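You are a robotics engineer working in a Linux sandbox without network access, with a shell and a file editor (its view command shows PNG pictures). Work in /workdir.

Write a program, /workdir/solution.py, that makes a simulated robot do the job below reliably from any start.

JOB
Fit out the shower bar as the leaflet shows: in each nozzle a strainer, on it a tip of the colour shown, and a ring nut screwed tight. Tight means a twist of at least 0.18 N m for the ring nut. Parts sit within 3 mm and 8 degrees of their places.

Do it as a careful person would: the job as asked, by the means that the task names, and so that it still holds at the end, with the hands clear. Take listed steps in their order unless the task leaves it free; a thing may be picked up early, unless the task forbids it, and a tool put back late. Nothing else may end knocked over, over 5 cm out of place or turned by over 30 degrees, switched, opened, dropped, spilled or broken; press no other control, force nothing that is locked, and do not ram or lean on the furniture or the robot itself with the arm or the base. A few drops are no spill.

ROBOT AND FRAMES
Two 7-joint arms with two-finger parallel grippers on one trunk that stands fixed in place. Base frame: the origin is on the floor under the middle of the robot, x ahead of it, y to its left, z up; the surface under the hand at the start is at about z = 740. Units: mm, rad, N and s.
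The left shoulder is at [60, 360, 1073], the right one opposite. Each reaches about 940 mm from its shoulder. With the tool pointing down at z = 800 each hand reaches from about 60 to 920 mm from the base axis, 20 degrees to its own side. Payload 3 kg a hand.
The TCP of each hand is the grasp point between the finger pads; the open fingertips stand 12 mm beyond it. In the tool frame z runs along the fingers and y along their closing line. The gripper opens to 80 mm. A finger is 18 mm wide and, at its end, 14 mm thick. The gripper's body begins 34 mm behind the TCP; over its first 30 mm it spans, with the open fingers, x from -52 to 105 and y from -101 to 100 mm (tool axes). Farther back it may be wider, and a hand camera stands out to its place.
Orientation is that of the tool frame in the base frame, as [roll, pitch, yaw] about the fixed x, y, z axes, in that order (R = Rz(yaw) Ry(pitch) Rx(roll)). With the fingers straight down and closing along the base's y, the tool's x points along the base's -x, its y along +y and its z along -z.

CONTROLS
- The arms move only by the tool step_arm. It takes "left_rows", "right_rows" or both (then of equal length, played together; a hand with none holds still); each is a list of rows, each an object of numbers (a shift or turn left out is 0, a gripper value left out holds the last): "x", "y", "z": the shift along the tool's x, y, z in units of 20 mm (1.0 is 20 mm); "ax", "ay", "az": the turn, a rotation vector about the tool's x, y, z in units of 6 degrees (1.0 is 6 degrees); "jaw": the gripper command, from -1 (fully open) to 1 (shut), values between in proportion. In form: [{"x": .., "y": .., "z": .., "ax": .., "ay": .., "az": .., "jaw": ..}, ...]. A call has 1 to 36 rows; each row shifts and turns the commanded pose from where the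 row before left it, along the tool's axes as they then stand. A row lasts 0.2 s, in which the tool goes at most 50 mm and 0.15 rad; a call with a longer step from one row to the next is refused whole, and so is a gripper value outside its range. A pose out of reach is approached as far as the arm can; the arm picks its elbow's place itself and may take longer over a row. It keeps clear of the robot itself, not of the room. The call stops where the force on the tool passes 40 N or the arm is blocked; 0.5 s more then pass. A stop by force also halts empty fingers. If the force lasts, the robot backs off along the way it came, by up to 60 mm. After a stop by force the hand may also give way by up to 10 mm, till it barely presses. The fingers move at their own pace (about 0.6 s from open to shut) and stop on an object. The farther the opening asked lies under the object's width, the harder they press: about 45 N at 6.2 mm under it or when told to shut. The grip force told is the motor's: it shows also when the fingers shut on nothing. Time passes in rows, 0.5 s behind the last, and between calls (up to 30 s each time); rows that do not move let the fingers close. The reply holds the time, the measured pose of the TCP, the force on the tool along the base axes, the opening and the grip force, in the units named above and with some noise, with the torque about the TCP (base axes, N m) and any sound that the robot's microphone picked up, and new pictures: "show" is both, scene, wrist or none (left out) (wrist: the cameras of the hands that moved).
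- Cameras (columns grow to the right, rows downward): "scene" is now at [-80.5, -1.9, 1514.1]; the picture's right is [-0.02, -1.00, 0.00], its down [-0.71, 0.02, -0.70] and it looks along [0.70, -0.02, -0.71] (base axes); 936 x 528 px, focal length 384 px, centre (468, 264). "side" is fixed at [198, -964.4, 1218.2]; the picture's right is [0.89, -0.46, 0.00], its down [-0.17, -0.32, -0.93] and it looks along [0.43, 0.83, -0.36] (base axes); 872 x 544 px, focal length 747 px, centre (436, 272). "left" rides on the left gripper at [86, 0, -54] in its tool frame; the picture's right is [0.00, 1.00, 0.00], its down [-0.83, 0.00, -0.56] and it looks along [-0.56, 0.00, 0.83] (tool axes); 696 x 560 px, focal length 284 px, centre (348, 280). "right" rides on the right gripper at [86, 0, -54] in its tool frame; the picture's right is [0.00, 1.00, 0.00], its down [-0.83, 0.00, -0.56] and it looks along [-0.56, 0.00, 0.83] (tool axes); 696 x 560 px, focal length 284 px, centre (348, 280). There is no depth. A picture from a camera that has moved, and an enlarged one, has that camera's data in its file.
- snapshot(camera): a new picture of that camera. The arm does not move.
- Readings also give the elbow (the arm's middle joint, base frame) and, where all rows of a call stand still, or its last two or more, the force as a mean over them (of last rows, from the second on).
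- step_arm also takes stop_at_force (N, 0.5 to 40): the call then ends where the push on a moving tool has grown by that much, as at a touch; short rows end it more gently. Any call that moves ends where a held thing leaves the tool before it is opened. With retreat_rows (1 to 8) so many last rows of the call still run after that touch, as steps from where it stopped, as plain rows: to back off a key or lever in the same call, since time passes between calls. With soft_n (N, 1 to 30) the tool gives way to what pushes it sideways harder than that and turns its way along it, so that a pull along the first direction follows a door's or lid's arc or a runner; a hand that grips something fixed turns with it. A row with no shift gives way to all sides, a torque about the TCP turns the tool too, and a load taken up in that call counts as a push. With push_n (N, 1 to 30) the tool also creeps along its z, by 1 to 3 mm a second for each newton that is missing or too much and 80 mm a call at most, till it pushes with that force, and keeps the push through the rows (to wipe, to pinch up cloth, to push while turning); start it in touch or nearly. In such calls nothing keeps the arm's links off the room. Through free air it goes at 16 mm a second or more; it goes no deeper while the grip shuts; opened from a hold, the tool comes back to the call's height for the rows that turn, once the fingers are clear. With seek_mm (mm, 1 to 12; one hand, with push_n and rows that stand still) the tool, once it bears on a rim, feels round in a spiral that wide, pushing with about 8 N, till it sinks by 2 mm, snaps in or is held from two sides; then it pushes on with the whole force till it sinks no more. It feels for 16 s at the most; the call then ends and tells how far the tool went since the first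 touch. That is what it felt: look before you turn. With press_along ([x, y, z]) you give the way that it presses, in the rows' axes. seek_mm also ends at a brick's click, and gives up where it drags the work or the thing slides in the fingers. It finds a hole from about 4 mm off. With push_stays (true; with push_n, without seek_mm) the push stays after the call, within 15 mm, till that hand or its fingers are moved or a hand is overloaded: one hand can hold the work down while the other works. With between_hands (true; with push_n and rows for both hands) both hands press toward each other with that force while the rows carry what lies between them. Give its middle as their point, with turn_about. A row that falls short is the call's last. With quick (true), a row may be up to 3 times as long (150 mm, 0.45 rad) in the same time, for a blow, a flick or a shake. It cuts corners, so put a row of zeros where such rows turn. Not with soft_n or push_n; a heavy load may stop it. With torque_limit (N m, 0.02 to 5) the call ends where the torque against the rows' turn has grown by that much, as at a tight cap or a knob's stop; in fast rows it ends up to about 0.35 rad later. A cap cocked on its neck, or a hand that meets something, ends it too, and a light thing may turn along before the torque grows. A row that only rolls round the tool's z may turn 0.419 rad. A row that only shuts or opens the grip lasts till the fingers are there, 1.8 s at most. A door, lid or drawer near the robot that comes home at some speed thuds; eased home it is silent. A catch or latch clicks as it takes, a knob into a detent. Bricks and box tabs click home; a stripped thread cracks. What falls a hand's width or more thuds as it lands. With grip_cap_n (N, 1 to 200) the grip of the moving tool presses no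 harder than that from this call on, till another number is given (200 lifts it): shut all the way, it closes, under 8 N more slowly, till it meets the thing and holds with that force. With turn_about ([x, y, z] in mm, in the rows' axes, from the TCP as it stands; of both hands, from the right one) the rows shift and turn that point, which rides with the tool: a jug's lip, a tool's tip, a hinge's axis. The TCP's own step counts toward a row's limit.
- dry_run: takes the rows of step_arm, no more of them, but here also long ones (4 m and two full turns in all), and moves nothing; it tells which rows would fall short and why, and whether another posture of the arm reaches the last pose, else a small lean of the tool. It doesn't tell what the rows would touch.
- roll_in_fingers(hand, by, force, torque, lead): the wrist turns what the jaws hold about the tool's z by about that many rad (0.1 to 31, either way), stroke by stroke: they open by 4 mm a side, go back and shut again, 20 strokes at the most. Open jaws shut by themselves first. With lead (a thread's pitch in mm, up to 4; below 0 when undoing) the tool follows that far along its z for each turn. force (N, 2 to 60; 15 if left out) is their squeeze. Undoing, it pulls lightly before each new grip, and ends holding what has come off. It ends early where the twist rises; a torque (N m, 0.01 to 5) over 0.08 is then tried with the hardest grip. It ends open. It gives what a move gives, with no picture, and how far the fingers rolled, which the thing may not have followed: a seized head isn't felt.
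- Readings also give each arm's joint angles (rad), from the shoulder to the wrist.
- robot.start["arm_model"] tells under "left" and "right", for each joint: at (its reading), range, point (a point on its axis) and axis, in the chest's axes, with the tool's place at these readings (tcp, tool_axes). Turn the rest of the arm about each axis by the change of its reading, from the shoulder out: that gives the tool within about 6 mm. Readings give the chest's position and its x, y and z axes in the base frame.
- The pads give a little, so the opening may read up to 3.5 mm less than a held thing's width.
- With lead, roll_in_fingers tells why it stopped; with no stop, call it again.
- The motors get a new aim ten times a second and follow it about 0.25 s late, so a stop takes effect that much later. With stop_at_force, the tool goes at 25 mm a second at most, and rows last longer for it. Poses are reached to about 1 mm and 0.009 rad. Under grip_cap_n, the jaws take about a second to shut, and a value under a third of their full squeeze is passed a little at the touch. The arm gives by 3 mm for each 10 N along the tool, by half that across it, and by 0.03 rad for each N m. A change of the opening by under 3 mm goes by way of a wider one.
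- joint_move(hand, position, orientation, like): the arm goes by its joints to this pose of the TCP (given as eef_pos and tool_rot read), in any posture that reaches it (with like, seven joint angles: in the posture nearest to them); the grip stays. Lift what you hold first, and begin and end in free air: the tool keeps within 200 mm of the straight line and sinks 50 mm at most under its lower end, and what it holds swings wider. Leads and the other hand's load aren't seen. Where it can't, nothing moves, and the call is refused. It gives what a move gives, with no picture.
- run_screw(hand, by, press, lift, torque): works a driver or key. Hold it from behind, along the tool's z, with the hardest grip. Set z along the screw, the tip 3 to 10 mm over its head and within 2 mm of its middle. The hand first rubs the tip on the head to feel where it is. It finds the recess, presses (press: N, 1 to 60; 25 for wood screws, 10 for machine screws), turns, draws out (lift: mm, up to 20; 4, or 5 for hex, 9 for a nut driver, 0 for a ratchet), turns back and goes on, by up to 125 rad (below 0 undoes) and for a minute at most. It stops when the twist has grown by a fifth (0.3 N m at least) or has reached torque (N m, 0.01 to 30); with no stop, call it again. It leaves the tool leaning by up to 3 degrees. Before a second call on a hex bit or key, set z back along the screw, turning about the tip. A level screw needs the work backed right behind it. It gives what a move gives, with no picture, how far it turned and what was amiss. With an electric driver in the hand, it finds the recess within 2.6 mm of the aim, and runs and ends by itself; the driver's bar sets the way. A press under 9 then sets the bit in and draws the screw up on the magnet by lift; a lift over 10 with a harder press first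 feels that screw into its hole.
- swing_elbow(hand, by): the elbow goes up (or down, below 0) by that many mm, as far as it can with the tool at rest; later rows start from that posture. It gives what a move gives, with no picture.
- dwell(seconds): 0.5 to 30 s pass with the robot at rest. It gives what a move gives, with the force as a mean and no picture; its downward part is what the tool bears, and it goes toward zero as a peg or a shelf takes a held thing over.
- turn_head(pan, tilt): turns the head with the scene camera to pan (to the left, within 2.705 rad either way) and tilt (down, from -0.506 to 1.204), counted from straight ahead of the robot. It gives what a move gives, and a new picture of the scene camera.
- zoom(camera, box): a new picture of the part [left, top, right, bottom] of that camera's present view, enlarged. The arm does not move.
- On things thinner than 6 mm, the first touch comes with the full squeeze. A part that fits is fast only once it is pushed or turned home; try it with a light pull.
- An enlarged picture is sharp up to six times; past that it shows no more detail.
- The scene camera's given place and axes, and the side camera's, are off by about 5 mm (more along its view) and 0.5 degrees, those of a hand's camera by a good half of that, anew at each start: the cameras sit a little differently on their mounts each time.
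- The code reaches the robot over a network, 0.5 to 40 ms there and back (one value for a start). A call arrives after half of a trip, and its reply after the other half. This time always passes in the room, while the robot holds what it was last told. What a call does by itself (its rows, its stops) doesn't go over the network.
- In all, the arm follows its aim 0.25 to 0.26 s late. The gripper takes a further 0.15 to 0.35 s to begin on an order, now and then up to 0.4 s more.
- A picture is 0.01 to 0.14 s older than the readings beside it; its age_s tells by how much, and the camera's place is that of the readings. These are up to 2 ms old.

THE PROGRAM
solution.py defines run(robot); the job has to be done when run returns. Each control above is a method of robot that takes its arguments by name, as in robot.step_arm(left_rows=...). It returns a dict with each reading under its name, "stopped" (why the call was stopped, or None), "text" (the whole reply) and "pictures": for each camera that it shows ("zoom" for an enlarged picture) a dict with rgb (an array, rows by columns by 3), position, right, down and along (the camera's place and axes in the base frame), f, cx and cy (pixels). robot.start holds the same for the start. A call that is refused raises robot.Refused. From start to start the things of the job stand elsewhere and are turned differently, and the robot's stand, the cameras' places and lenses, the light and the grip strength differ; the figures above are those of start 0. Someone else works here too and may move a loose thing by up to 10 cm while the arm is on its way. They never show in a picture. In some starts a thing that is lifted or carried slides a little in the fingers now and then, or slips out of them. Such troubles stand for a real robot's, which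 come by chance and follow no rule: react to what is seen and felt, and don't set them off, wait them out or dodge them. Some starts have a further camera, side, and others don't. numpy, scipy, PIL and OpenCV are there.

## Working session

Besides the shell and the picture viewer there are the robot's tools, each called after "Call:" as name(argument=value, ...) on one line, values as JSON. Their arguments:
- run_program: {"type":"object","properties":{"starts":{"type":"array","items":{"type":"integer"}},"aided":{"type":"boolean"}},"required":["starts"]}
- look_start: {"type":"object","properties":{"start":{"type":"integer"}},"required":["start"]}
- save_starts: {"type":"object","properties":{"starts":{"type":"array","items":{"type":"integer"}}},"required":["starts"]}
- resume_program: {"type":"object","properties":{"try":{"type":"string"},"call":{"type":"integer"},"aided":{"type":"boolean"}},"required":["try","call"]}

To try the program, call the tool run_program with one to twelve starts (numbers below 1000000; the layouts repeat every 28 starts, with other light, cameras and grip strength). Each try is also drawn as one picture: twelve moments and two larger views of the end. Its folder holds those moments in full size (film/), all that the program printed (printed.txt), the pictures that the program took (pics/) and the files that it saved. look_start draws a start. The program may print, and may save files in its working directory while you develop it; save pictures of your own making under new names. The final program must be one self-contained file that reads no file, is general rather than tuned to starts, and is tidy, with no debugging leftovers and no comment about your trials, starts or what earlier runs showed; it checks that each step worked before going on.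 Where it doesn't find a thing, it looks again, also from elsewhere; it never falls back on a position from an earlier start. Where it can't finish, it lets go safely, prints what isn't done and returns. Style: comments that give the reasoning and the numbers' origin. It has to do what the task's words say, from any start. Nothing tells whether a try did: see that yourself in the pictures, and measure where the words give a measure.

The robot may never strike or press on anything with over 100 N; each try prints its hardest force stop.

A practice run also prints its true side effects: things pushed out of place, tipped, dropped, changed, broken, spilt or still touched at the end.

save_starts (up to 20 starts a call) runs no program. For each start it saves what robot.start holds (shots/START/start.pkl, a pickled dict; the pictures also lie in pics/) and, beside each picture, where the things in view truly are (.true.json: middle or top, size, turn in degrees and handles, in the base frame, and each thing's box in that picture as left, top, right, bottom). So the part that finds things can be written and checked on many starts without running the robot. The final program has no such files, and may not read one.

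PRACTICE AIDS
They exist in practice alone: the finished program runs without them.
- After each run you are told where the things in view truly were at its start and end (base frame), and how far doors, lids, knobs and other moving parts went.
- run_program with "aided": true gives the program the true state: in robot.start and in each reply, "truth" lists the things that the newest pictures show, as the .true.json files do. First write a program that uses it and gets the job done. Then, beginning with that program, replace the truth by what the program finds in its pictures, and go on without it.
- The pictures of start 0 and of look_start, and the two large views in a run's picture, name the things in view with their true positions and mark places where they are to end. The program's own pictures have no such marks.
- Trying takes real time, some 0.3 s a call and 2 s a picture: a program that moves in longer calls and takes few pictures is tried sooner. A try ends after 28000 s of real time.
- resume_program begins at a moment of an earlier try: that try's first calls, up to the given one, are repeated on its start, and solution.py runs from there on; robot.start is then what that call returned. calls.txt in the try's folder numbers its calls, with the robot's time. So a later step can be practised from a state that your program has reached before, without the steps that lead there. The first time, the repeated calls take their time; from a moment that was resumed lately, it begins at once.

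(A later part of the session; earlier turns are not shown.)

View /workdir/tmp/a.jpg

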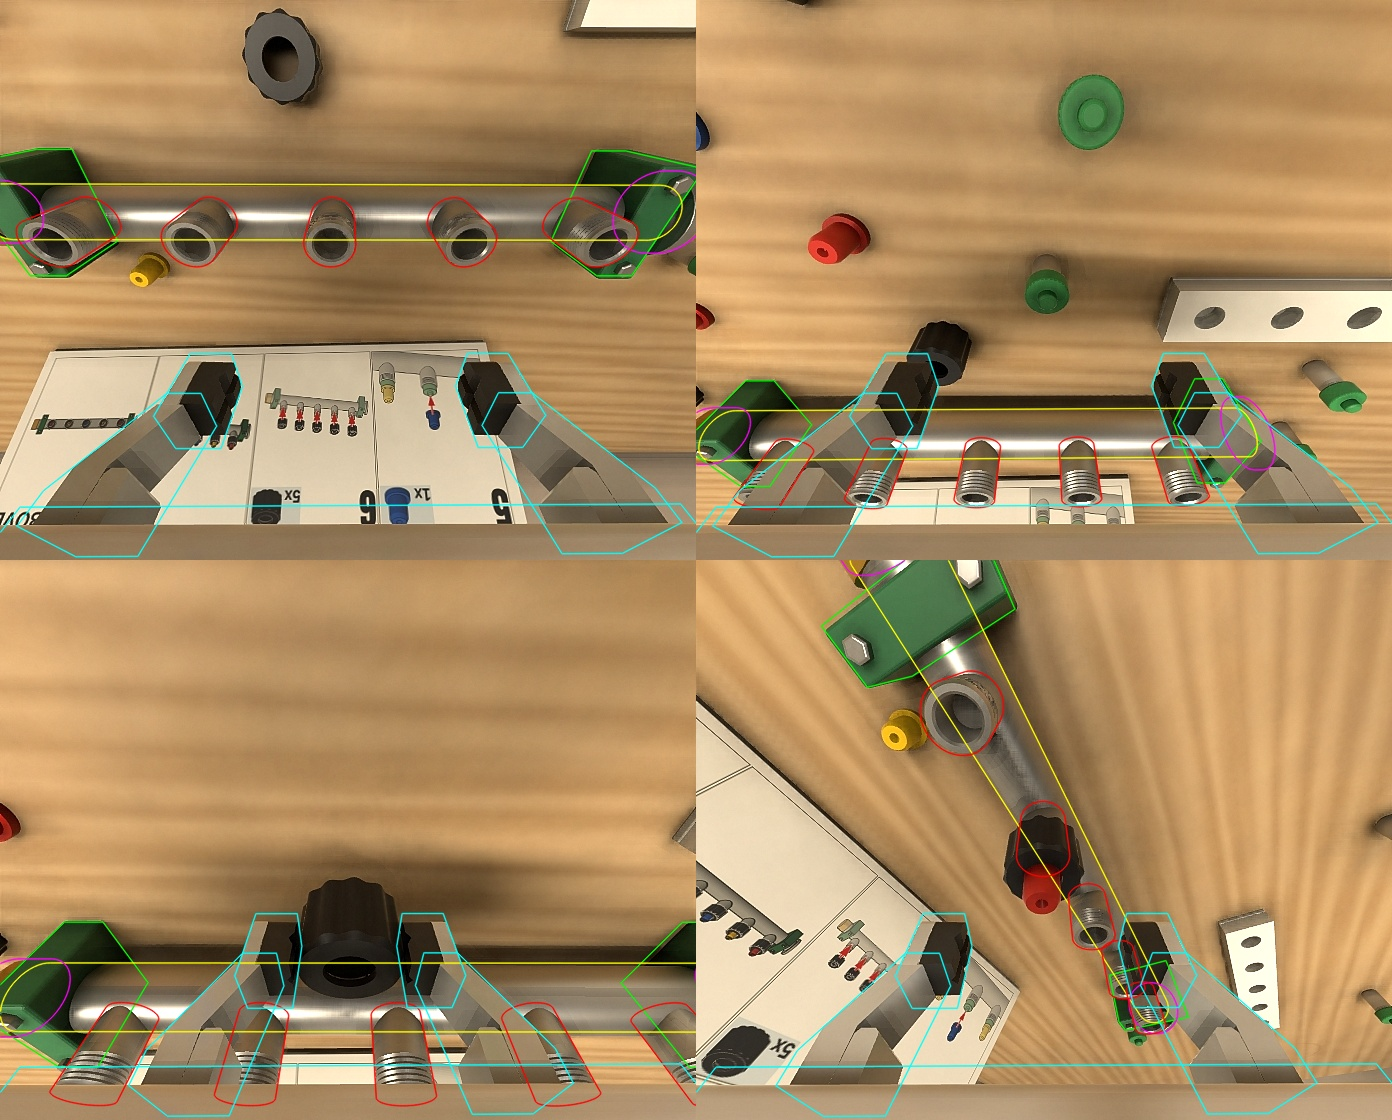

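```bash
cd /workdir && ls -la . src exp tools runs shots | head -100 && cat src/10_base.py src/20_vision.py && nproc && free -g
```

```text
.:
total 56
drwxr-xr-x 10 agent agent  4096 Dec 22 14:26 .
drwxr-xr-x 22 root  root   4096 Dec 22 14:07 ..
drwxr-xr-x  2 agent agent  4096 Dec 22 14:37 exp
-rw-r--r--  1 agent agent   914 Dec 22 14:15 lib0.py
drwxr-xr-x  2 agent agent  4096 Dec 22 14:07 pics
drwxr-xr-x 14 agent agent  4096 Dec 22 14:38 runs
drwxr-xr-x 16 agent agent  4096 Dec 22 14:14 shots
-rw-r--r--  1 agent agent 11118 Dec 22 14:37 solution.py
drwxr-xr-x  2 agent agent  4096 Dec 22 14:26 src
drwxr-xr-x  3 agent agent  4096 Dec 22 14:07 start0
drwxr-xr-x  2 agent agent  4096 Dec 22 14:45 tmp
drwxr-xr-x  2 agent agent  4096 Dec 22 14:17 tools

exp:
total 24
drwxr-xr-x  2 agent agent 4096 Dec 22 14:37 .
drwxr-xr-x 10 agent agent 4096 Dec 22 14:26 ..
-rw-r--r--  1 agent agent 3319 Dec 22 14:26 e1.py
-rw-r--r--  1 agent agent 1119 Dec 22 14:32 e2.py
-rw-r--r--  1 agent agent 2001 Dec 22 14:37 e3.py
-rw-r--r--  1 agent agent 2143 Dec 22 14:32 x.py

runs:
total 56
drwxr-xr-x 14 agent agent 4096 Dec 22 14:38 .
drwxr-xr-x 10 agent agent 4096 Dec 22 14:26 ..
drwxr-xr-x  4 agent agent 4096 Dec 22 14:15 002_start0
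drwxr-xr-x  4 agent agent 4096 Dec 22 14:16 003_start0
drwxr-xr-x  4 agent agent 4096 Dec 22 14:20 004_start0
drwxr-xr-x  4 agent agent 4096 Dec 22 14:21 005_start0
drwxr-xr-x  4 agent agent 4096 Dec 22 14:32 006_start0
drwxr-xr-x  3 agent agent 4096 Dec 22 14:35 007_start0
drwxr-xr-x  4 agent agent 4096 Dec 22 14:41 008_start1
drwxr-xr-x  4 agent agent 4096 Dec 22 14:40 008_start2
drwxr-xr-x  4 agent agent 4096 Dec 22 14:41 008_start4
drwxr-xr-x  4 agent agent 4096 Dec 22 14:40 008_start5
drwxr-xr-x  4 agent agent 4096 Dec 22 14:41 008_start6
drwxr-xr-x  4 agent agent 4096 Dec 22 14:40 008_start9

shots:
total 64
drwxr-xr-x 16 agent agent 4096 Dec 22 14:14 .
drwxr-xr-x 10 agent agent 4096 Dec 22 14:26 ..
drwxr-xr-x  3 agent agent 4096 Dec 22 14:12 0
drwxr-xr-x  3 agent agent 4096 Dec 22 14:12 1
drwxr-xr-x  3 agent agent 4096 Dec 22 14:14 10
drwxr-xr-x  3 agent agent 4096 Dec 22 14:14 11
drwxr-xr-x  3 agent agent 4096 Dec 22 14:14 12
drwxr-xr-x  3 agent agent 4096 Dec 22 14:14 13
drwxr-xr-x  3 agent agent 4096 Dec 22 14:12 2
drwxr-xr-x  3 agent agent 4096 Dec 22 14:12 3
drwxr-xr-x  3 agent agent 4096 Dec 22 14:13 4
drwxr-xr-x  3 agent agent 4096 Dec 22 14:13 5
drwxr-xr-x  3 agent agent 4096 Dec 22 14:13 6
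drwxr-xr-x  3 agent agent 4096 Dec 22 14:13 7
drwxr-xr-x  3 agent agent 4096 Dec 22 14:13 8
drwxr-xr-x  3 agent agent 4096 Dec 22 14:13 9

src:
total 20
drwxr-xr-x  2 agent agent 4096 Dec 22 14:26 .
drwxr-xr-x 10 agent agent 4096 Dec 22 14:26 ..
-rw-r--r--  1 agent agent 1429 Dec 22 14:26 10_base.py
-rw-r--r--  1 agent agent 5545 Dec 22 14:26 20_vision.py

tools:
total 16
drwxr-xr-x  2 agent agent 4096 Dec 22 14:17 .
drwxr-xr-x 10 agent agent 4096 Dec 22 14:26 ..
-rw-r--r--  1 agent agent  641 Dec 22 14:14 mont.py
-rw-r--r--  1 agent agent  447 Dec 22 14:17 tri.py
import math

import cv2
import numpy as np
from scipy.ndimage import map_coordinates
from scipy.optimize import least_squares
from scipy.spatial.transform import Rotation

UP = np.array([0.0, 0.0, 1.0])
DOWN = np.diag([-1.0, 1.0, -1.0])        # fingers down, hand camera towards the robot
DEG = math.pi / 180

BENCH_Z = 740.0
NOZZLE_HEIGHT = 68.3
NOZZLE_PITCH = 70.0
RIM_RADII = (9.52, 11.92)

OUTLINE = {
    'strainer': [[(23.0, 10.6), (31.3, 10.6)], [(31.3, 4.25), (36.0, 4.25)]],
    'tip': [[(0.0, 10.8), (4.1, 10.8)], [(4.1, 7.85), (18.1, 7.85), (21.9, 6.35)]],
    'nut': [[(0.0, 18.2), (24.0, 18.2), (25.5, 16.6)]],
}
KIND = {'green': 'strainer', 'red': 'tip', 'yellow': 'tip', 'blue': 'tip', 'black': 'nut'}
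HEIGHT = {'strainer': 36.0, 'tip': 22.0, 'nut': 25.5}


def unit(v):
    return v / np.linalg.norm(v)


def turn(rotvec):
    return Rotation.from_rotvec(rotvec).as_matrix()


def heading(angle):
    return np.array([math.cos(angle), math.sin(angle), 0.0])


def tool_axes(yaw, lean):
    """Tool frame with a level closing line. Lean > 0 lowers the camera's side of the hand."""
    return turn(yaw * UP) @ turn([0.0, -lean, 0.0]) @ DOWN


def circle(centre, axis, radius, n=48):
    u = unit(np.cross(axis, [0.0, 1.0, 0.0] if abs(axis[1]) < 0.9 else [1.0, 0.0, 0.0]))
    a = np.linspace(0, 2 * math.pi, n, endpoint=False)[:, None]
    return centre + radius * (np.cos(a) * u + np.sin(a) * np.cross(axis, u))


class View:
    """A picture with its camera. Pixel (0, 0) spans 0..1, so its middle is at 0.5."""

    def __init__(self, picture, wood=None, mount=None):
        self.rgb = picture['rgb']
        self.f = float(picture['f'])
        self.centre = np.array([picture['cx'], picture['cy']], float)
        self.told_origin = np.array(picture['position'], float)
        self.told_axes = np.stack([picture['right'], picture['down'], picture['along']], 1)
        self.wood = wood
        self._tint = None
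        self.remount(np.zeros(6) if mount is None else mount)

    def remount(self, mount):
        """Correct the told place by a shift (mm) and a turn (rad) in the camera's own axes."""
        self.origin = self.told_origin + self.told_axes @ mount[:3]
        self.axes = self.told_axes @ turn(mount[3:])

    def project(self, points):
        d = (np.asarray(points, float) - self.origin) @ self.axes
        return self.centre + self.f * d[..., :2] / np.maximum(d[..., 2:], 1.0)

    def on_level(self, pixels, z):
        q = (np.asarray(pixels, float) - self.centre) / self.f
        d = np.concatenate([q, np.ones_like(q[..., :1])], -1) @ self.axes.T
        return self.origin + d * (z - self.origin[2]) / np.minimum(d[..., 2:], -1e-3)

    def scale(self, point):
        """Pixels to the mm at that point."""
        return self.f / max((point - self.origin) @ self.axes[:, 2], 1.0)

    def shows(self, pixels, margin=0):
        size = np.array(self.rgb.shape[1::-1])
        return ((pixels >= margin) & (pixels < size - margin)).all(-1)

    def sample(self, image, points):
        uv = self.project(points) - 0.5
        at = [uv[..., 1], uv[..., 0]]
        return np.stack([map_coordinates(image[..., k], at, order=1, mode='nearest')
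                         for k in range(image.shape[2])], -1)

    def tint(self):
        """log(R/G), log(B/G) and log G, less the bench's: free of colour cast and exposure."""
        if self._tint is None:
            log = np.log(cv2.GaussianBlur(self.rgb.astype(np.float32), (0, 0), 0.8) + 8)
            self._tint = np.dstack([log[..., 0] - log[..., 1], log[..., 2] - log[..., 1], log[..., 1]])
            if self.wood is not None:
                self._tint -= self.wood
        return self._tint

    def mask(self, colour):
        red, blue, light = cv2.split(self.tint())
        found = {
            'green': lambda: (red < -0.4) & (blue < 0.2),
            'red': lambda: red > 0.45,
            'blue': lambda: (red < -0.3) & (blue > 0.55),
            'yellow': lambda: (blue < -0.4) & (abs(red) < 0.35),
            'black': lambda: (light - 2 * blue < -1.15) & (light < -0.35) & (abs(red + 0.1) < 0.3),
        }[colour]()
        return found.astype(np.uint8)


def bench_tint(picture):
    """The wood fills most of the bench's near half, so the median there is its tint."""
    view = View(picture)
    x, y = np.meshgrid(np.arange(450, 800, 10.0), np.arange(-450, 400, 10.0))
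    points = np.stack([x, y, np.full_like(x, BENCH_Z)], -1).reshape(-1, 3)
    return np.median(view.sample(view.tint(), points[view.shows(view.project(points))]), 0)


def find_rim(view, guess, span):
    """Middle of the nozzle rim within span mm of the guess, and pixels on its two edges."""
    image = cv2.GaussianBlur(view.rgb.astype(np.float32), (0, 0), max(0.6, 0.12 * view.scale(guess)))
    step = 0.2
    g = np.arange(-span - 13, span + 13 + step / 2, step)
    x, y = np.meshgrid(g, g)
    flat = np.log(view.sample(image, guess + np.stack([x, y, 0 * x], -1)) + 8)
    flat = cv2.GaussianBlur(flat, (0, 0), 1.2)
    gy, gx = np.gradient(flat, axis=(0, 1))
    # Edge directions as doubled angles, so that dark-to-light and light-to-dark count alike;
    # their strength is levelled off, or the glints on the pipe would outvote the rim.
    power = (gx * gx + gy * gy).sum(-1) + 0.012 ** 2
    fields = ((gx * gx - gy * gy).sum(-1) / power, 2 * (gx * gy).sum(-1) / power)
    k = np.arange(-13, 13 + step / 2, step)
    kx, ky = np.meshgrid(k, k)
    ring = sum(np.exp(-((np.hypot(kx, ky) - r) / 0.3) ** 2) for r in RIM_RADII)
    angle = 2 * np.arctan2(ky, kx)
    votes = sum(cv2.matchTemplate(field.astype(np.float32), (ring * wave / ring.sum()).astype(np.float32),
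                                  cv2.TM_CCORR) for field, wave in zip(fields, (np.cos(angle), np.sin(angle))))
    row, col = np.unravel_index(votes.argmax(), votes.shape)
    centre = guess + [col * step - span, row * step - span, 0.0]
    spokes = circle(np.zeros(3), UP, 1.0, 72)[:, None]
    edges = []
    for radius in RIM_RADII:
        points = centre + spokes * (radius + np.arange(-0.55, 0.56, 0.05))[:, None]
        slope = np.linalg.norm(np.gradient(view.sample(image, points), axis=1), axis=-1)
        edges.append(view.project(points[np.arange(len(points)), slope.argmax(1)]))
    return centre, edges, float(votes.max())


def outline_distance(view, pixels, kind, foot, axis):
    """Signed distance (px) of the pixels from the outline of a part that is posed so."""
    ring = circle(np.zeros(3), axis, 1.0)
    distances = []
    for piece in OUTLINE[kind]:
        uv = view.project(np.concatenate([foot + z * axis + r * ring for z, r in piece]))
        hull = uv[cv2.convexHull(uv.astype(np.float32), returnPoints=False)[:, 0]]
        side = np.roll(hull, -1, 0) - hull
        normal = side[:, ::-1] * [1, -1] / (np.linalg.norm(side, axis=1, keepdims=True) + 1e-9)
        distances.append((pixels @ normal.T - (normal * hull).sum(1)).max(1))
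    return np.min(distances, 0)
2
               total        used        free      shared  buff/cache   available
Mem:               3           0           3           0           0           3
Swap:              0           0           0
```

```bash
cd /workdir && cat exp/x.py exp/e2.py exp/e3.py tools/mont.py tools/tri.py lib0.py
```

```text
np.set_printoptions(precision=2,suppress=True,linewidth=170)
class XArm:
    def __init__(s,robot,side):
        s.robot=robot;s.side=side;s.note(robot.start)
    def note(s,r):
        s.r=r;s.p=np.array(r[s.side+'_eef_pos'],float);s.R=Rotation.from_euler('xyz',r[s.side+'_tool_rot']).as_matrix();s.w=r[s.side+'_gripper_width'];s.F=np.array(r[s.side+'_wrist_force']);s.M=np.array(r[s.side+'_moment'])
        return r
    def step(s,rows,**k):
        return s.note(s.robot.step_arm(**{s.side+'_rows':rows},**k))
    def rows(s,d,rv,step=40,ang=.14):
        n=max(1,int(math.ceil(max(np.linalg.norm(d)/step,np.linalg.norm(rv)/ang))));R=s.R.copy();out=[]
        for i in range(n):
            out.append(dict(zip(('x','y','z','ax','ay','az'),map(float,np.r_[R.T@d/n/20,R.T@rv/n/(6*DEG)]))));R=turn(rv/n)@R
        return out
    def go(s,p,yaw=0,lean=0,step=40,jaw=None,**k):
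        rows=s.rows(np.array(p)-s.p,Rotation.from_matrix(tool_axes(yaw,lean)@s.R.T).as_rotvec(),step)
        if jaw is not None: rows[0]['jaw']=1-jaw/40
        return s.step(rows+[{}],**k)
    def settle(s,p,yaw=0,lean=0):
        for i in range(5):
            d=np.array(p)-s.p;rv=Rotation.from_matrix(tool_axes(yaw,lean)@s.R.T).as_rotvec()
            d=np.where(abs(d)>.55,np.round(d),0);rv=np.where(abs(rv)>.0055,np.round(rv/.009)*.009,0)
            if not d.any() and not rv.any():break
            s.step(s.rows(d,rv))
        print('  settle',i,s.p-p,Rotation.from_matrix(tool_axes(yaw,lean)@s.R.T).as_rotvec()*1e3)
    def down(s,dz,step=10,**k):
        return s.step(s.rows(np.array([0,0,-dz*1.]),np.zeros(3),step),**k)
    def jaw(s,w,**k): return s.step([{'jaw':1-w/40}],**k)
    def log(s,t): print(t,'p',s.p,'w',s.w,'g',s.r[s.side+'_grip_force'],'F',s.F,'M',s.M,(s.r['stopped'] or '')[:110],[l[:150] for l in s.r['text'].split('\n') if not l.startswith(('left','right','chest','head','t:','stopped'))],s.r['t'])
def truth(robot,near):
    r=robot.snapshot(camera='right')
    for t in r.get('truth',[]):
        if np.linalg.norm(np.array(t['centre'][:2])-near[:2])<25: print('   truth',t['name'],t['centre'],t['tilt'],t['yaw'],t['foot_top_z'])
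def nut(A,near):
    for t in A.r.get('truth',[]):
        if t['name']=='ring nut' and np.linalg.norm(np.array(t['centre'][:2])-near[:2])<25: print('   truth',t['centre'],t['tilt'],t['yaw'],t['foot_top_z'])
def run(robot):
    A=XArm(robot,'right')
    N=np.array([770.6,-140,808.4])
    A.jaw(46);A.log('open');nut(A,N)
    P=np.array([N[0],N[1],827.])
    yaw=0
    def roll(a,step=.41,**k):
        n=int(math.ceil(abs(a)/step));return A.step([{'az':a/n/(6*DEG)}]*n,**k)
    roll(-1.6);A.settle(P,1.6);
    for s in range(6):
        A.jaw(0,grip_cap_n=15);A.log('shut');nut(A,N)
        for k in range(2):
            n=4
            A.step([{'az':1.6/n/(6*DEG),'z':.5/n/20}]*n,torque_limit=.15);A.log('turn %.2f'%Rotation.from_matrix(A.R@DOWN.T).as_rotvec()[2]);nut(A,N)
            if A.r['stopped']:break
        if A.r['stopped']:break
        A.jaw(46);roll(-3.2);P[2]-=1;A.settle(P,1.6)
    A.jaw(46);A.log('open');A.jaw(0,grip_cap_n=60);A.log('shut')
    for k in range(22):
        roll(.012);A.log('turn %.3f'%Rotation.from_matrix(A.R@DOWN.T).as_rotvec()[2]);nut(A,N)
    A.jaw(46);A.log('open');nut(A,N)
def run(robot):
    arms={h:XArm(robot,h) for h in('left','right')}
    T0=[t for t in robot.start['truth'] if t['name'] in('nozzle strainer','nozzle tip','ring nut')]
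    hold=[t for t in robot.start['truth'] if 'holder' in t['name']][0]['centre']
    def free(t):
        c=np.array(t['centre'][:2])
        return c[0]<700 and c[1]<60 and all(t is u or abs(c[1]-u['centre'][1])>60 or abs(c[0]-u['centre'][0])>35 for u in T0) and (abs(c[0]-hold[0])>40 or abs(c[1]-hold[1])>165)
    todo=[t for t in T0 if free(t)]
    todo=(todo*4)[:9]
    A=arms['right'];arms['left'].note(robot.start)
    arms['left'].go([450,360,1050]);A.note(arms['left'].r)
    last={}
    def see(tag,name,near):
        ts=[t for t in A.r.get('truth',[]) if t['name']==name]
        if not ts: print(tag,'none');return None
        t=min(ts,key=lambda t:np.linalg.norm(np.array(t['centre'])-near))
        return t
    for t0 in todo:
        name=t0['name'];P=np.array(t0['centre']);z={'nozzle strainer':773,'nozzle tip':760,'ring nut':762}[name];w={'ring nut':55}.get(name,40)
        A.go([P[0],P[1],830],jaw=w,show='wrist');t=see('',name,P)
        if np.linalg.norm(np.array(t['centre'])-P)>3 or t['tilt']>3: print('MOVED',name,P,t['centre'],t['tilt'],A.r['t']);t0['centre']=t['centre'];continue
        A.go([P[0],P[1],z],step=25);t=see('',name,P)
        if np.linalg.norm(np.array(t['centre'])-P)>3: print('MOVED late',name,P,t['centre'],A.r['t']);t0['centre']=t['centre'];A.down(-70,30);continue
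        A.jaw(0,grip_cap_n=20);out=[];base=np.array(see('',name,P)['centre'])-A.p
        for q in([0,0,30],[0,0,110],[-100,-100,110],[0,0,110],[0,0,20]):
            A.go(np.array([P[0],P[1],z])+q);t=see('',name,A.p);d=np.array(t['centre'])-A.p-base
            out.append('.' if np.linalg.norm(d)<1.6 and t['tilt']<2 else '%s tilt %s w %s t %s %s'%(d.round(),t['tilt'],A.w,A.r['t'],A.r['stopped'] or ''))
        print(name,A.r['t'],*out)
        if A.w>5: A.down(20,5,stop_at_force=4)
        A.jaw(w);A.down(-70,30)
import sys, cv2, numpy as np
def mont(ims, cols, out, w=None):
    ims=[cv2.imread(i) if isinstance(i,str) else i for i in ims]
    if w: ims=[cv2.resize(i,(w,int(i.shape[0]*w/i.shape[1])),interpolation=cv2.INTER_AREA if w<i.shape[1] else cv2.INTER_CUBIC) for i in ims]
    H=max(i.shape[0] for i in ims);W=max(i.shape[1] for i in ims)
    rows=(len(ims)+cols-1)//cols
    o=np.zeros((rows*H,cols*W,3),np.uint8)
    for k,i in enumerate(ims):
        o[k//cols*H:k//cols*H+i.shape[0],k%cols*W:k%cols*W+i.shape[1]]=i
    cv2.imwrite(out,o)
if __name__=='__main__':
    mont(sys.argv[4:],int(sys.argv[2]),sys.argv[1],int(sys.argv[3]) or None)
import json,numpy as np
def cam(p): return json.load(open(p))
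def ray(c,u,v):
    d=np.array(c['along'])+np.array(c['right'])*(u-c['cx'])/c['f']+np.array(c['down'])*(v-c['cy'])/c['f']
    return np.array(c['position']),d/np.linalg.norm(d)
def tri(rs):
    A=np.zeros((3,3));b=np.zeros(3)
    for o,d in rs:
        M=np.eye(3)-np.outer(d,d);A+=M;b+=M@o
    return np.linalg.solve(A,b)
def atz(c,u,v,z):
    o,d=ray(c,u,v);return o+d*(z-o[2])/d[2]
import numpy as np, math, cv2
from scipy.spatial.transform import Rotation as Rot
def pose(r,h):
    return np.array(r[h+'_eef_pos'],float), Rot.from_euler('xyz',r[h+'_tool_rot']).as_matrix()
DOWN=np.diag([-1.,1,-1])
def rows_to(p,R,p2,R2,step=45,ang=0.14,jaw=None):
    rv=Rot.from_matrix(R.T@R2).as_rotvec()
    n=max(1,int(math.ceil(max(np.linalg.norm(p2-p)/step,np.linalg.norm(rv)/ang))))
    rows=[];Rc=R.copy()
    for i in range(n):
        d=Rc.T@(p2-p)/n/20; a=rv/n/math.radians(6)
        row=dict(x=d[0],y=d[1],z=d[2],ax=a[0],ay=a[1],az=a[2])
        if jaw is not None: row['jaw']=jaw
        rows.append({k:float(v) for k,v in row.items()}); Rc=Rc@Rot.from_rotvec(rv/n).as_matrix()
    return rows
def project(c,P):
    d=np.asarray(P,float)-np.array(c['position']); z=d@np.array(c['along'])
    return np.stack([c['cx']+c['f']*(d@np.array(c['right']))/z,c['cy']+c['f']*(d@np.array(c['down']))/z],-1)
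```

View /workdir/start0/pics/000_scene.png

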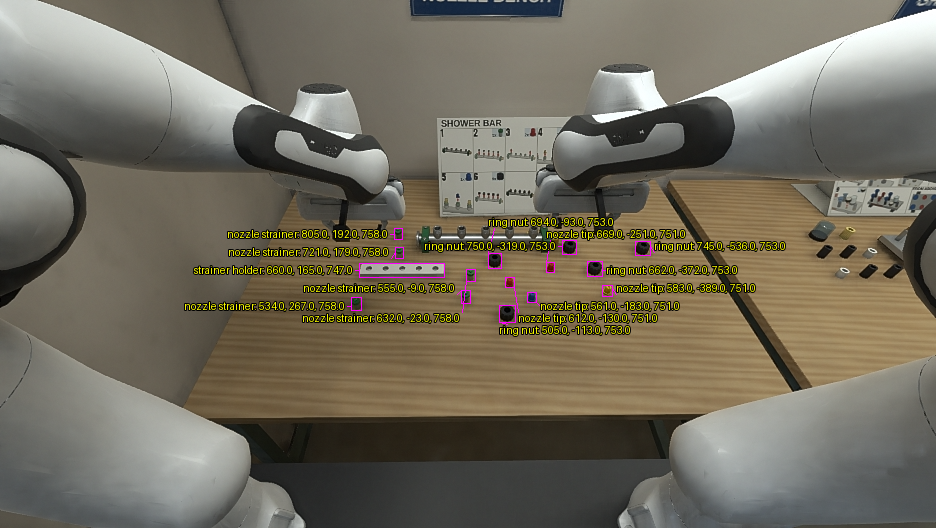

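```bash
cd /workdir && ls runs/004_start0 runs/004_start0/pics runs/006_start0 runs/006_start0/pics runs/003_start0/pics runs/002_start0/pics shots/3/pics && cat exp/e1.py && cat shots/3/pics/*scene.true.json | head -60
```

```text
runs/002_start0/pics:
000_left.json
000_left.png
000_right.json
000_right.png
000_scene.json
000_scene.png
000_side.json
000_side.png
001_zoom.json
001_zoom.png
004_scene.json
004_scene.png
005_zoom.json
005_zoom.png
006_zoom.json
006_zoom.png
007_zoom.json
007_zoom.png

runs/003_start0/pics:
000_left.json
000_left.png
000_right.json
000_right.png
000_scene.json
000_scene.png
000_side.json
000_side.png
001_zoom.json
001_zoom.png
004_scene.json
004_scene.png
005_zoom.json
005_zoom.png
006_zoom.json
006_zoom.png
007_zoom.json
007_zoom.png
008_right.json
008_right.png
009_zoom.json
009_zoom.png
010_right.json
010_right.png
011_zoom.json
011_zoom.png
012_right.json
012_right.png
014_zoom.json
014_zoom.png
015_right.json
015_right.png
016_zoom.json
016_zoom.png
017_zoom.json
017_zoom.png
018_zoom.json
018_zoom.png

runs/004_start0:
calls.txt
film
film.png
log.pkl
pics
printed.txt
solution.py

runs/004_start0/pics:
000_left.json
000_left.png
000_right.json
000_right.png
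000_scene.json
000_scene.png
000_side.json
000_side.png
011_zoom.json
011_zoom.png
015_zoom.json
015_zoom.png
018_zoom.json
018_zoom.png
022_zoom.json
022_zoom.png
025_zoom.json
025_zoom.png
029_zoom.json
029_zoom.png
032_zoom.json
032_zoom.png
036_zoom.json
036_zoom.png
039_zoom.json
039_zoom.png
042_zoom.json
042_zoom.png

runs/006_start0:
calls.txt
film
film.png
pics
printed.txt
solution.py

runs/006_start0/pics:
000_left.json
000_left.png
000_right.json
000_right.png
000_scene.json
000_scene.png
000_side.json
000_side.png
011_right.json
011_right.png
012_zoom.json
012_zoom.png
019_right.json
019_right.png
020_zoom.json
020_zoom.png
031_right.json
031_right.png
034_right.json
034_right.png
045_right.json
045_right.png
046_zoom.json
046_zoom.png
051_right.json
051_right.png
052_zoom.json
052_zoom.png
060_right.json
060_right.png
063_right.json
063_right.png
071_right.json
071_right.png
072_zoom.json
072_zoom.png
078_right.json
078_right.png
079_zoom.json
079_zoom.png
096_right.json
096_right.png
099_right.json
099_right.png
102_right.json
102_right.png
105_right.json
105_right.png
107_right.json
107_right.png

shots/3/pics:
000_left.json
000_left.png
000_left.true.json
000_right.json
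000_right.png
000_right.true.json
000_scene.json
000_scene.png
000_scene.true.json
000_side.json
000_side.png
000_side.true.json


np.set_printoptions(precision=2,suppress=True,linewidth=170)
class XArm:
    def __init__(s,robot,side):
        s.robot=robot;s.side=side;s.note(robot.start)
    def note(s,r):
        s.r=r;s.p=np.array(r[s.side+'_eef_pos'],float);s.R=Rotation.from_euler('xyz',r[s.side+'_tool_rot']).as_matrix();s.w=r[s.side+'_gripper_width'];s.F=np.array(r[s.side+'_wrist_force']);s.M=np.array(r[s.side+'_moment'])
        return r
    def step(s,rows,**k):
        return s.note(s.robot.step_arm(**{s.side+'_rows':rows},**k))
    def rows(s,d,rv,step=40,ang=.14):
        n=max(1,int(math.ceil(max(np.linalg.norm(d)/step,np.linalg.norm(rv)/ang))));R=s.R.copy();out=[]
        for i in range(n):
            out.append(dict(zip(('x','y','z','ax','ay','az'),map(float,np.r_[R.T@d/n/20,R.T@rv/n/(6*DEG)]))));R=turn(rv/n)@R
        return out
    def go(s,p,yaw=0,lean=0,step=40,jaw=None,**k):
        rows=s.rows(np.array(p)-s.p,Rotation.from_matrix(tool_axes(yaw,lean)@s.R.T).as_rotvec(),step)
        if jaw is not None: rows[0]['jaw']=1-jaw/40
        return s.step(rows+[{}],**k)
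    def settle(s,p,yaw=0,lean=0):
        for i in range(5):
            d=np.array(p)-s.p;rv=Rotation.from_matrix(tool_axes(yaw,lean)@s.R.T).as_rotvec()
            d=np.where(abs(d)>.55,np.round(d),0);rv=np.where(abs(rv)>.0055,np.round(rv/.009)*.009,0)
            if not d.any() and not rv.any():break
            s.step(s.rows(d,rv))
        print('  settle',i,s.p-p,Rotation.from_matrix(tool_axes(yaw,lean)@s.R.T).as_rotvec()*1e3)
    def down(s,dz,step=10,**k):
        return s.step(s.rows(np.array([0,0,-dz*1.]),np.zeros(3),step),**k)
    def jaw(s,w,**k): return s.step([{'jaw':1-w/40}],**k)
    def log(s,t): print(t,'p',s.p,'w',s.w,'g',s.r[s.side+'_grip_force'],'F',s.F,'M',s.M,s.r['stopped'],[l for l in s.r['text'].split('\n') if not l.startswith(('left','right','chest','head','t:'))])
def truth(robot,near):
    r=robot.snapshot(camera='right')
    for t in r.get('truth',[]):
        if np.linalg.norm(np.array(t['centre'][:2])-near[:2])<25: print('   truth',t['name'],t['centre'],t['tilt'],t['yaw'],t['foot_top_z'])
def run(robot):
    A=XArm(robot,'right');L=XArm(robot,'left');L.go([450,400,1050])
    b=np.array([.25,.65,-.75])
    N=np.array([770.75,-139,808.4])-b
    def pick(P,z,w):
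        P=np.array([P[0],P[1],z])-b
        A.go([P[0],P[1],860],jaw=w);A.go(P+[0,0,35]);A.settle(P+[0,0,35]);A.down(35);A.log('at part')
        A.jaw(0,grip_cap_n=20);A.log('shut');A.down(-30);A.log('lifted');truth(robot,P)
        robot.zoom(camera='right',box=[248,330,448,490])
        A.go([P[0],P[1],880])
    def place(z0,n,dz):
        A.go([N[0],N[1],880]);A.go([N[0],N[1],z0]);A.settle([N[0],N[1],z0]);truth(robot,N)
        robot.zoom(camera='right',box=[223,290,473,490])
        for i in range(n):
            A.down(dz,1,stop_at_force=4);A.log('down')
            if A.r['stopped']:break
        truth(robot,N)
    pick([632.3,-22.8],773,45);place(848,10,4)
    A.jaw(35);A.log('open');A.down(-40);truth(robot,N)
    pick([612.4,-129.6],760,45);place(848,10,2)
    A.jaw(35);A.log('open');A.down(-40);truth(robot,N)
    pick([694,-93],762,60);place(866,16,3)
    for i in range(3):
        A.note(robot.roll_in_fingers(hand='right',by=20,force=20,torque=.3,lead=2));A.log('roll');truth(robot,N)
    A.down(-40);truth(robot,N)
{"time_s": 0.0, "things": [{"name": "nozzle strainer", "centre": [643.0, 94.0, 758.0], "size": [22.0, 22.0, 36.0], "yaw": 105.0, "tilt": 0, "foot_top_z": [740.0, 776.0], "box": [428, 260, 437, 274]}, {"name": "nozzle tip", "centre": [702.0, 190.0, 751.0], "size": [20.0, 20.0, 22.0], "yaw": 148.0, "tilt": 0, "foot_top_z": [740.0, 762.0], "box": [393, 247, 402, 258]}, {"name": "nozzle strainer", "centre": [738.0, 246.0, 758.0], "size": [22.0, 22.0, 36.0], "yaw": 130.0, "tilt": 0, "foot_top_z": [740.0, 776.0], "box": [372, 234, 381, 247]}, {"name": "nozzle tip", "centre": [723.0, 75.0, 751.0], "size": [20.0, 20.0, 22.0], "yaw": 121.0, "tilt": 0, "foot_top_z": [740.0, 762.0], "box": [438, 242, 447, 252]}, {"name": "nozzle strainer", "centre": [526.0, 231.0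, 758.0], "size": [22.0, 22.0, 36.0], "yaw": 61.0, "tilt": 0, "foot_top_z": [740.0, 776.0], "box": [363, 296, 373, 311]}, {"name": "nozzle tip", "centre": [537.0, -206.0, 751.0], "size": [20.0, 20.0, 22.0], "yaw": -153.0, "tilt": 0, "foot_top_z": [740.0, 762.0], "box": [555, 299, 565, 311]}, {"name": "nozzle strainer", "centre": [512.0, 128.0, 758.0], "size": [22.0, 22.0, 36.0], "yaw": -159.0, "tilt": 0, "foot_top_z": [740.0, 776.0], "box": [408, 302, 418, 316]}, {"name": "nozzle tip", "centre": [626.0, 154.0, 751.0], "size": [20.0, 20.0, 22.0], "yaw": 143.0, "tilt": 0, "foot_top_z": [740.0, 762.0], "box": [404, 269, 413, 280]}, {"name": "nozzle strainer", "centre": [742.0, 584.0, 758.0], "size": [22.0, 22.0, 36.0], "yaw": 65.0, "tilt": 0, "foot_top_z": [740.0, 776.0], "box": [243, 231, 254, 244]}, {"name": "nozzle tip", "centre": [588.0, 244.0, 751.0], "size": [20.0, 20.0, 22.0], "yaw": 5.0, "tilt": 0, "foot_top_z": [740.0, 762.0], "box": [364, 280, 374, 291]}, {"name": "ring nut", "centre": [643.0, -10.0, 753.0], "size": [35.0, 35.0, 26.0], "yaw": 24.0, "tilt": 0, "foot_top_z": [740.0, 765.0], "box": [468, 260, 483, 277]}, {"name": "ring nut", "centre": [662.0, -120.0, 753.0], "size": [35.0, 35.0, 26.0], "yaw": 159.0, "tilt": 0, "foot_top_z": [740.0, 765.0], "box": [512, 255, 527, 272]}, {"name": "ring nut", "centre": [773.0, -281.0, 753.0], "size": [35.0, 35.0, 26.0], "yaw": 28.0, "tilt": 0, "foot_top_z": [740.0, 765.0], "box": [569, 227, 584, 242]}, {"name": "ring nut", "centre": [838.0, -134.0, 753.0], "size": [35.0, 35.0, 26.0], "yaw": 71.0, "tilt": 0, "foot_top_z": [740.0, 765.0], "box": [513, 211, 527, 226]}, {"name": "ring nut", "centre": [514.0, -68.0, 753.0], "size": [35.0, 35.0, 26.0], "yaw": 145.0, "tilt": 0, "foot_top_z": [740.0, 765.0], "box": [492, 301, 509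, 320]}, {"name": "strainer holder", "centre": [660.0, 365.0, 747.0], "size": [230.0, 40.0, 15.0], "yaw": -90.0, "tilt": 0, "foot_top_z": [740.0, 755.0], "box": [276, 256, 373, 272]}]}
```

```bash
cd /workdir && cat runs/003_start0/calls.txt | cut -c1-200 && python3 tools/mont.py tmp/a.jpg 2 800 runs/003_start0/pics/005_zoom.png runs/003_start0/pics/006_zoom.png runs/003_start0/pics/007_zoom.png runs/003_start0/pics/008_right.png
```

```text
1 0.1 s zoom
2 1.6 s step_arm
3 3.3 s step_arm
4 3.3 s snapshot
5 3.3 s zoom
6 3.3 s zoom
7 3.4 s zoom
8 6.3 s step_arm
9 6.3 s zoom
10 7.8 s step_arm
11 7.8 s zoom
12 8.9 s step_arm
13 8.9 s zoom
14 9.8 s step_arm
15 9.8 s zoom
16 9.9 s zoom
17 9.9 s zoom
```

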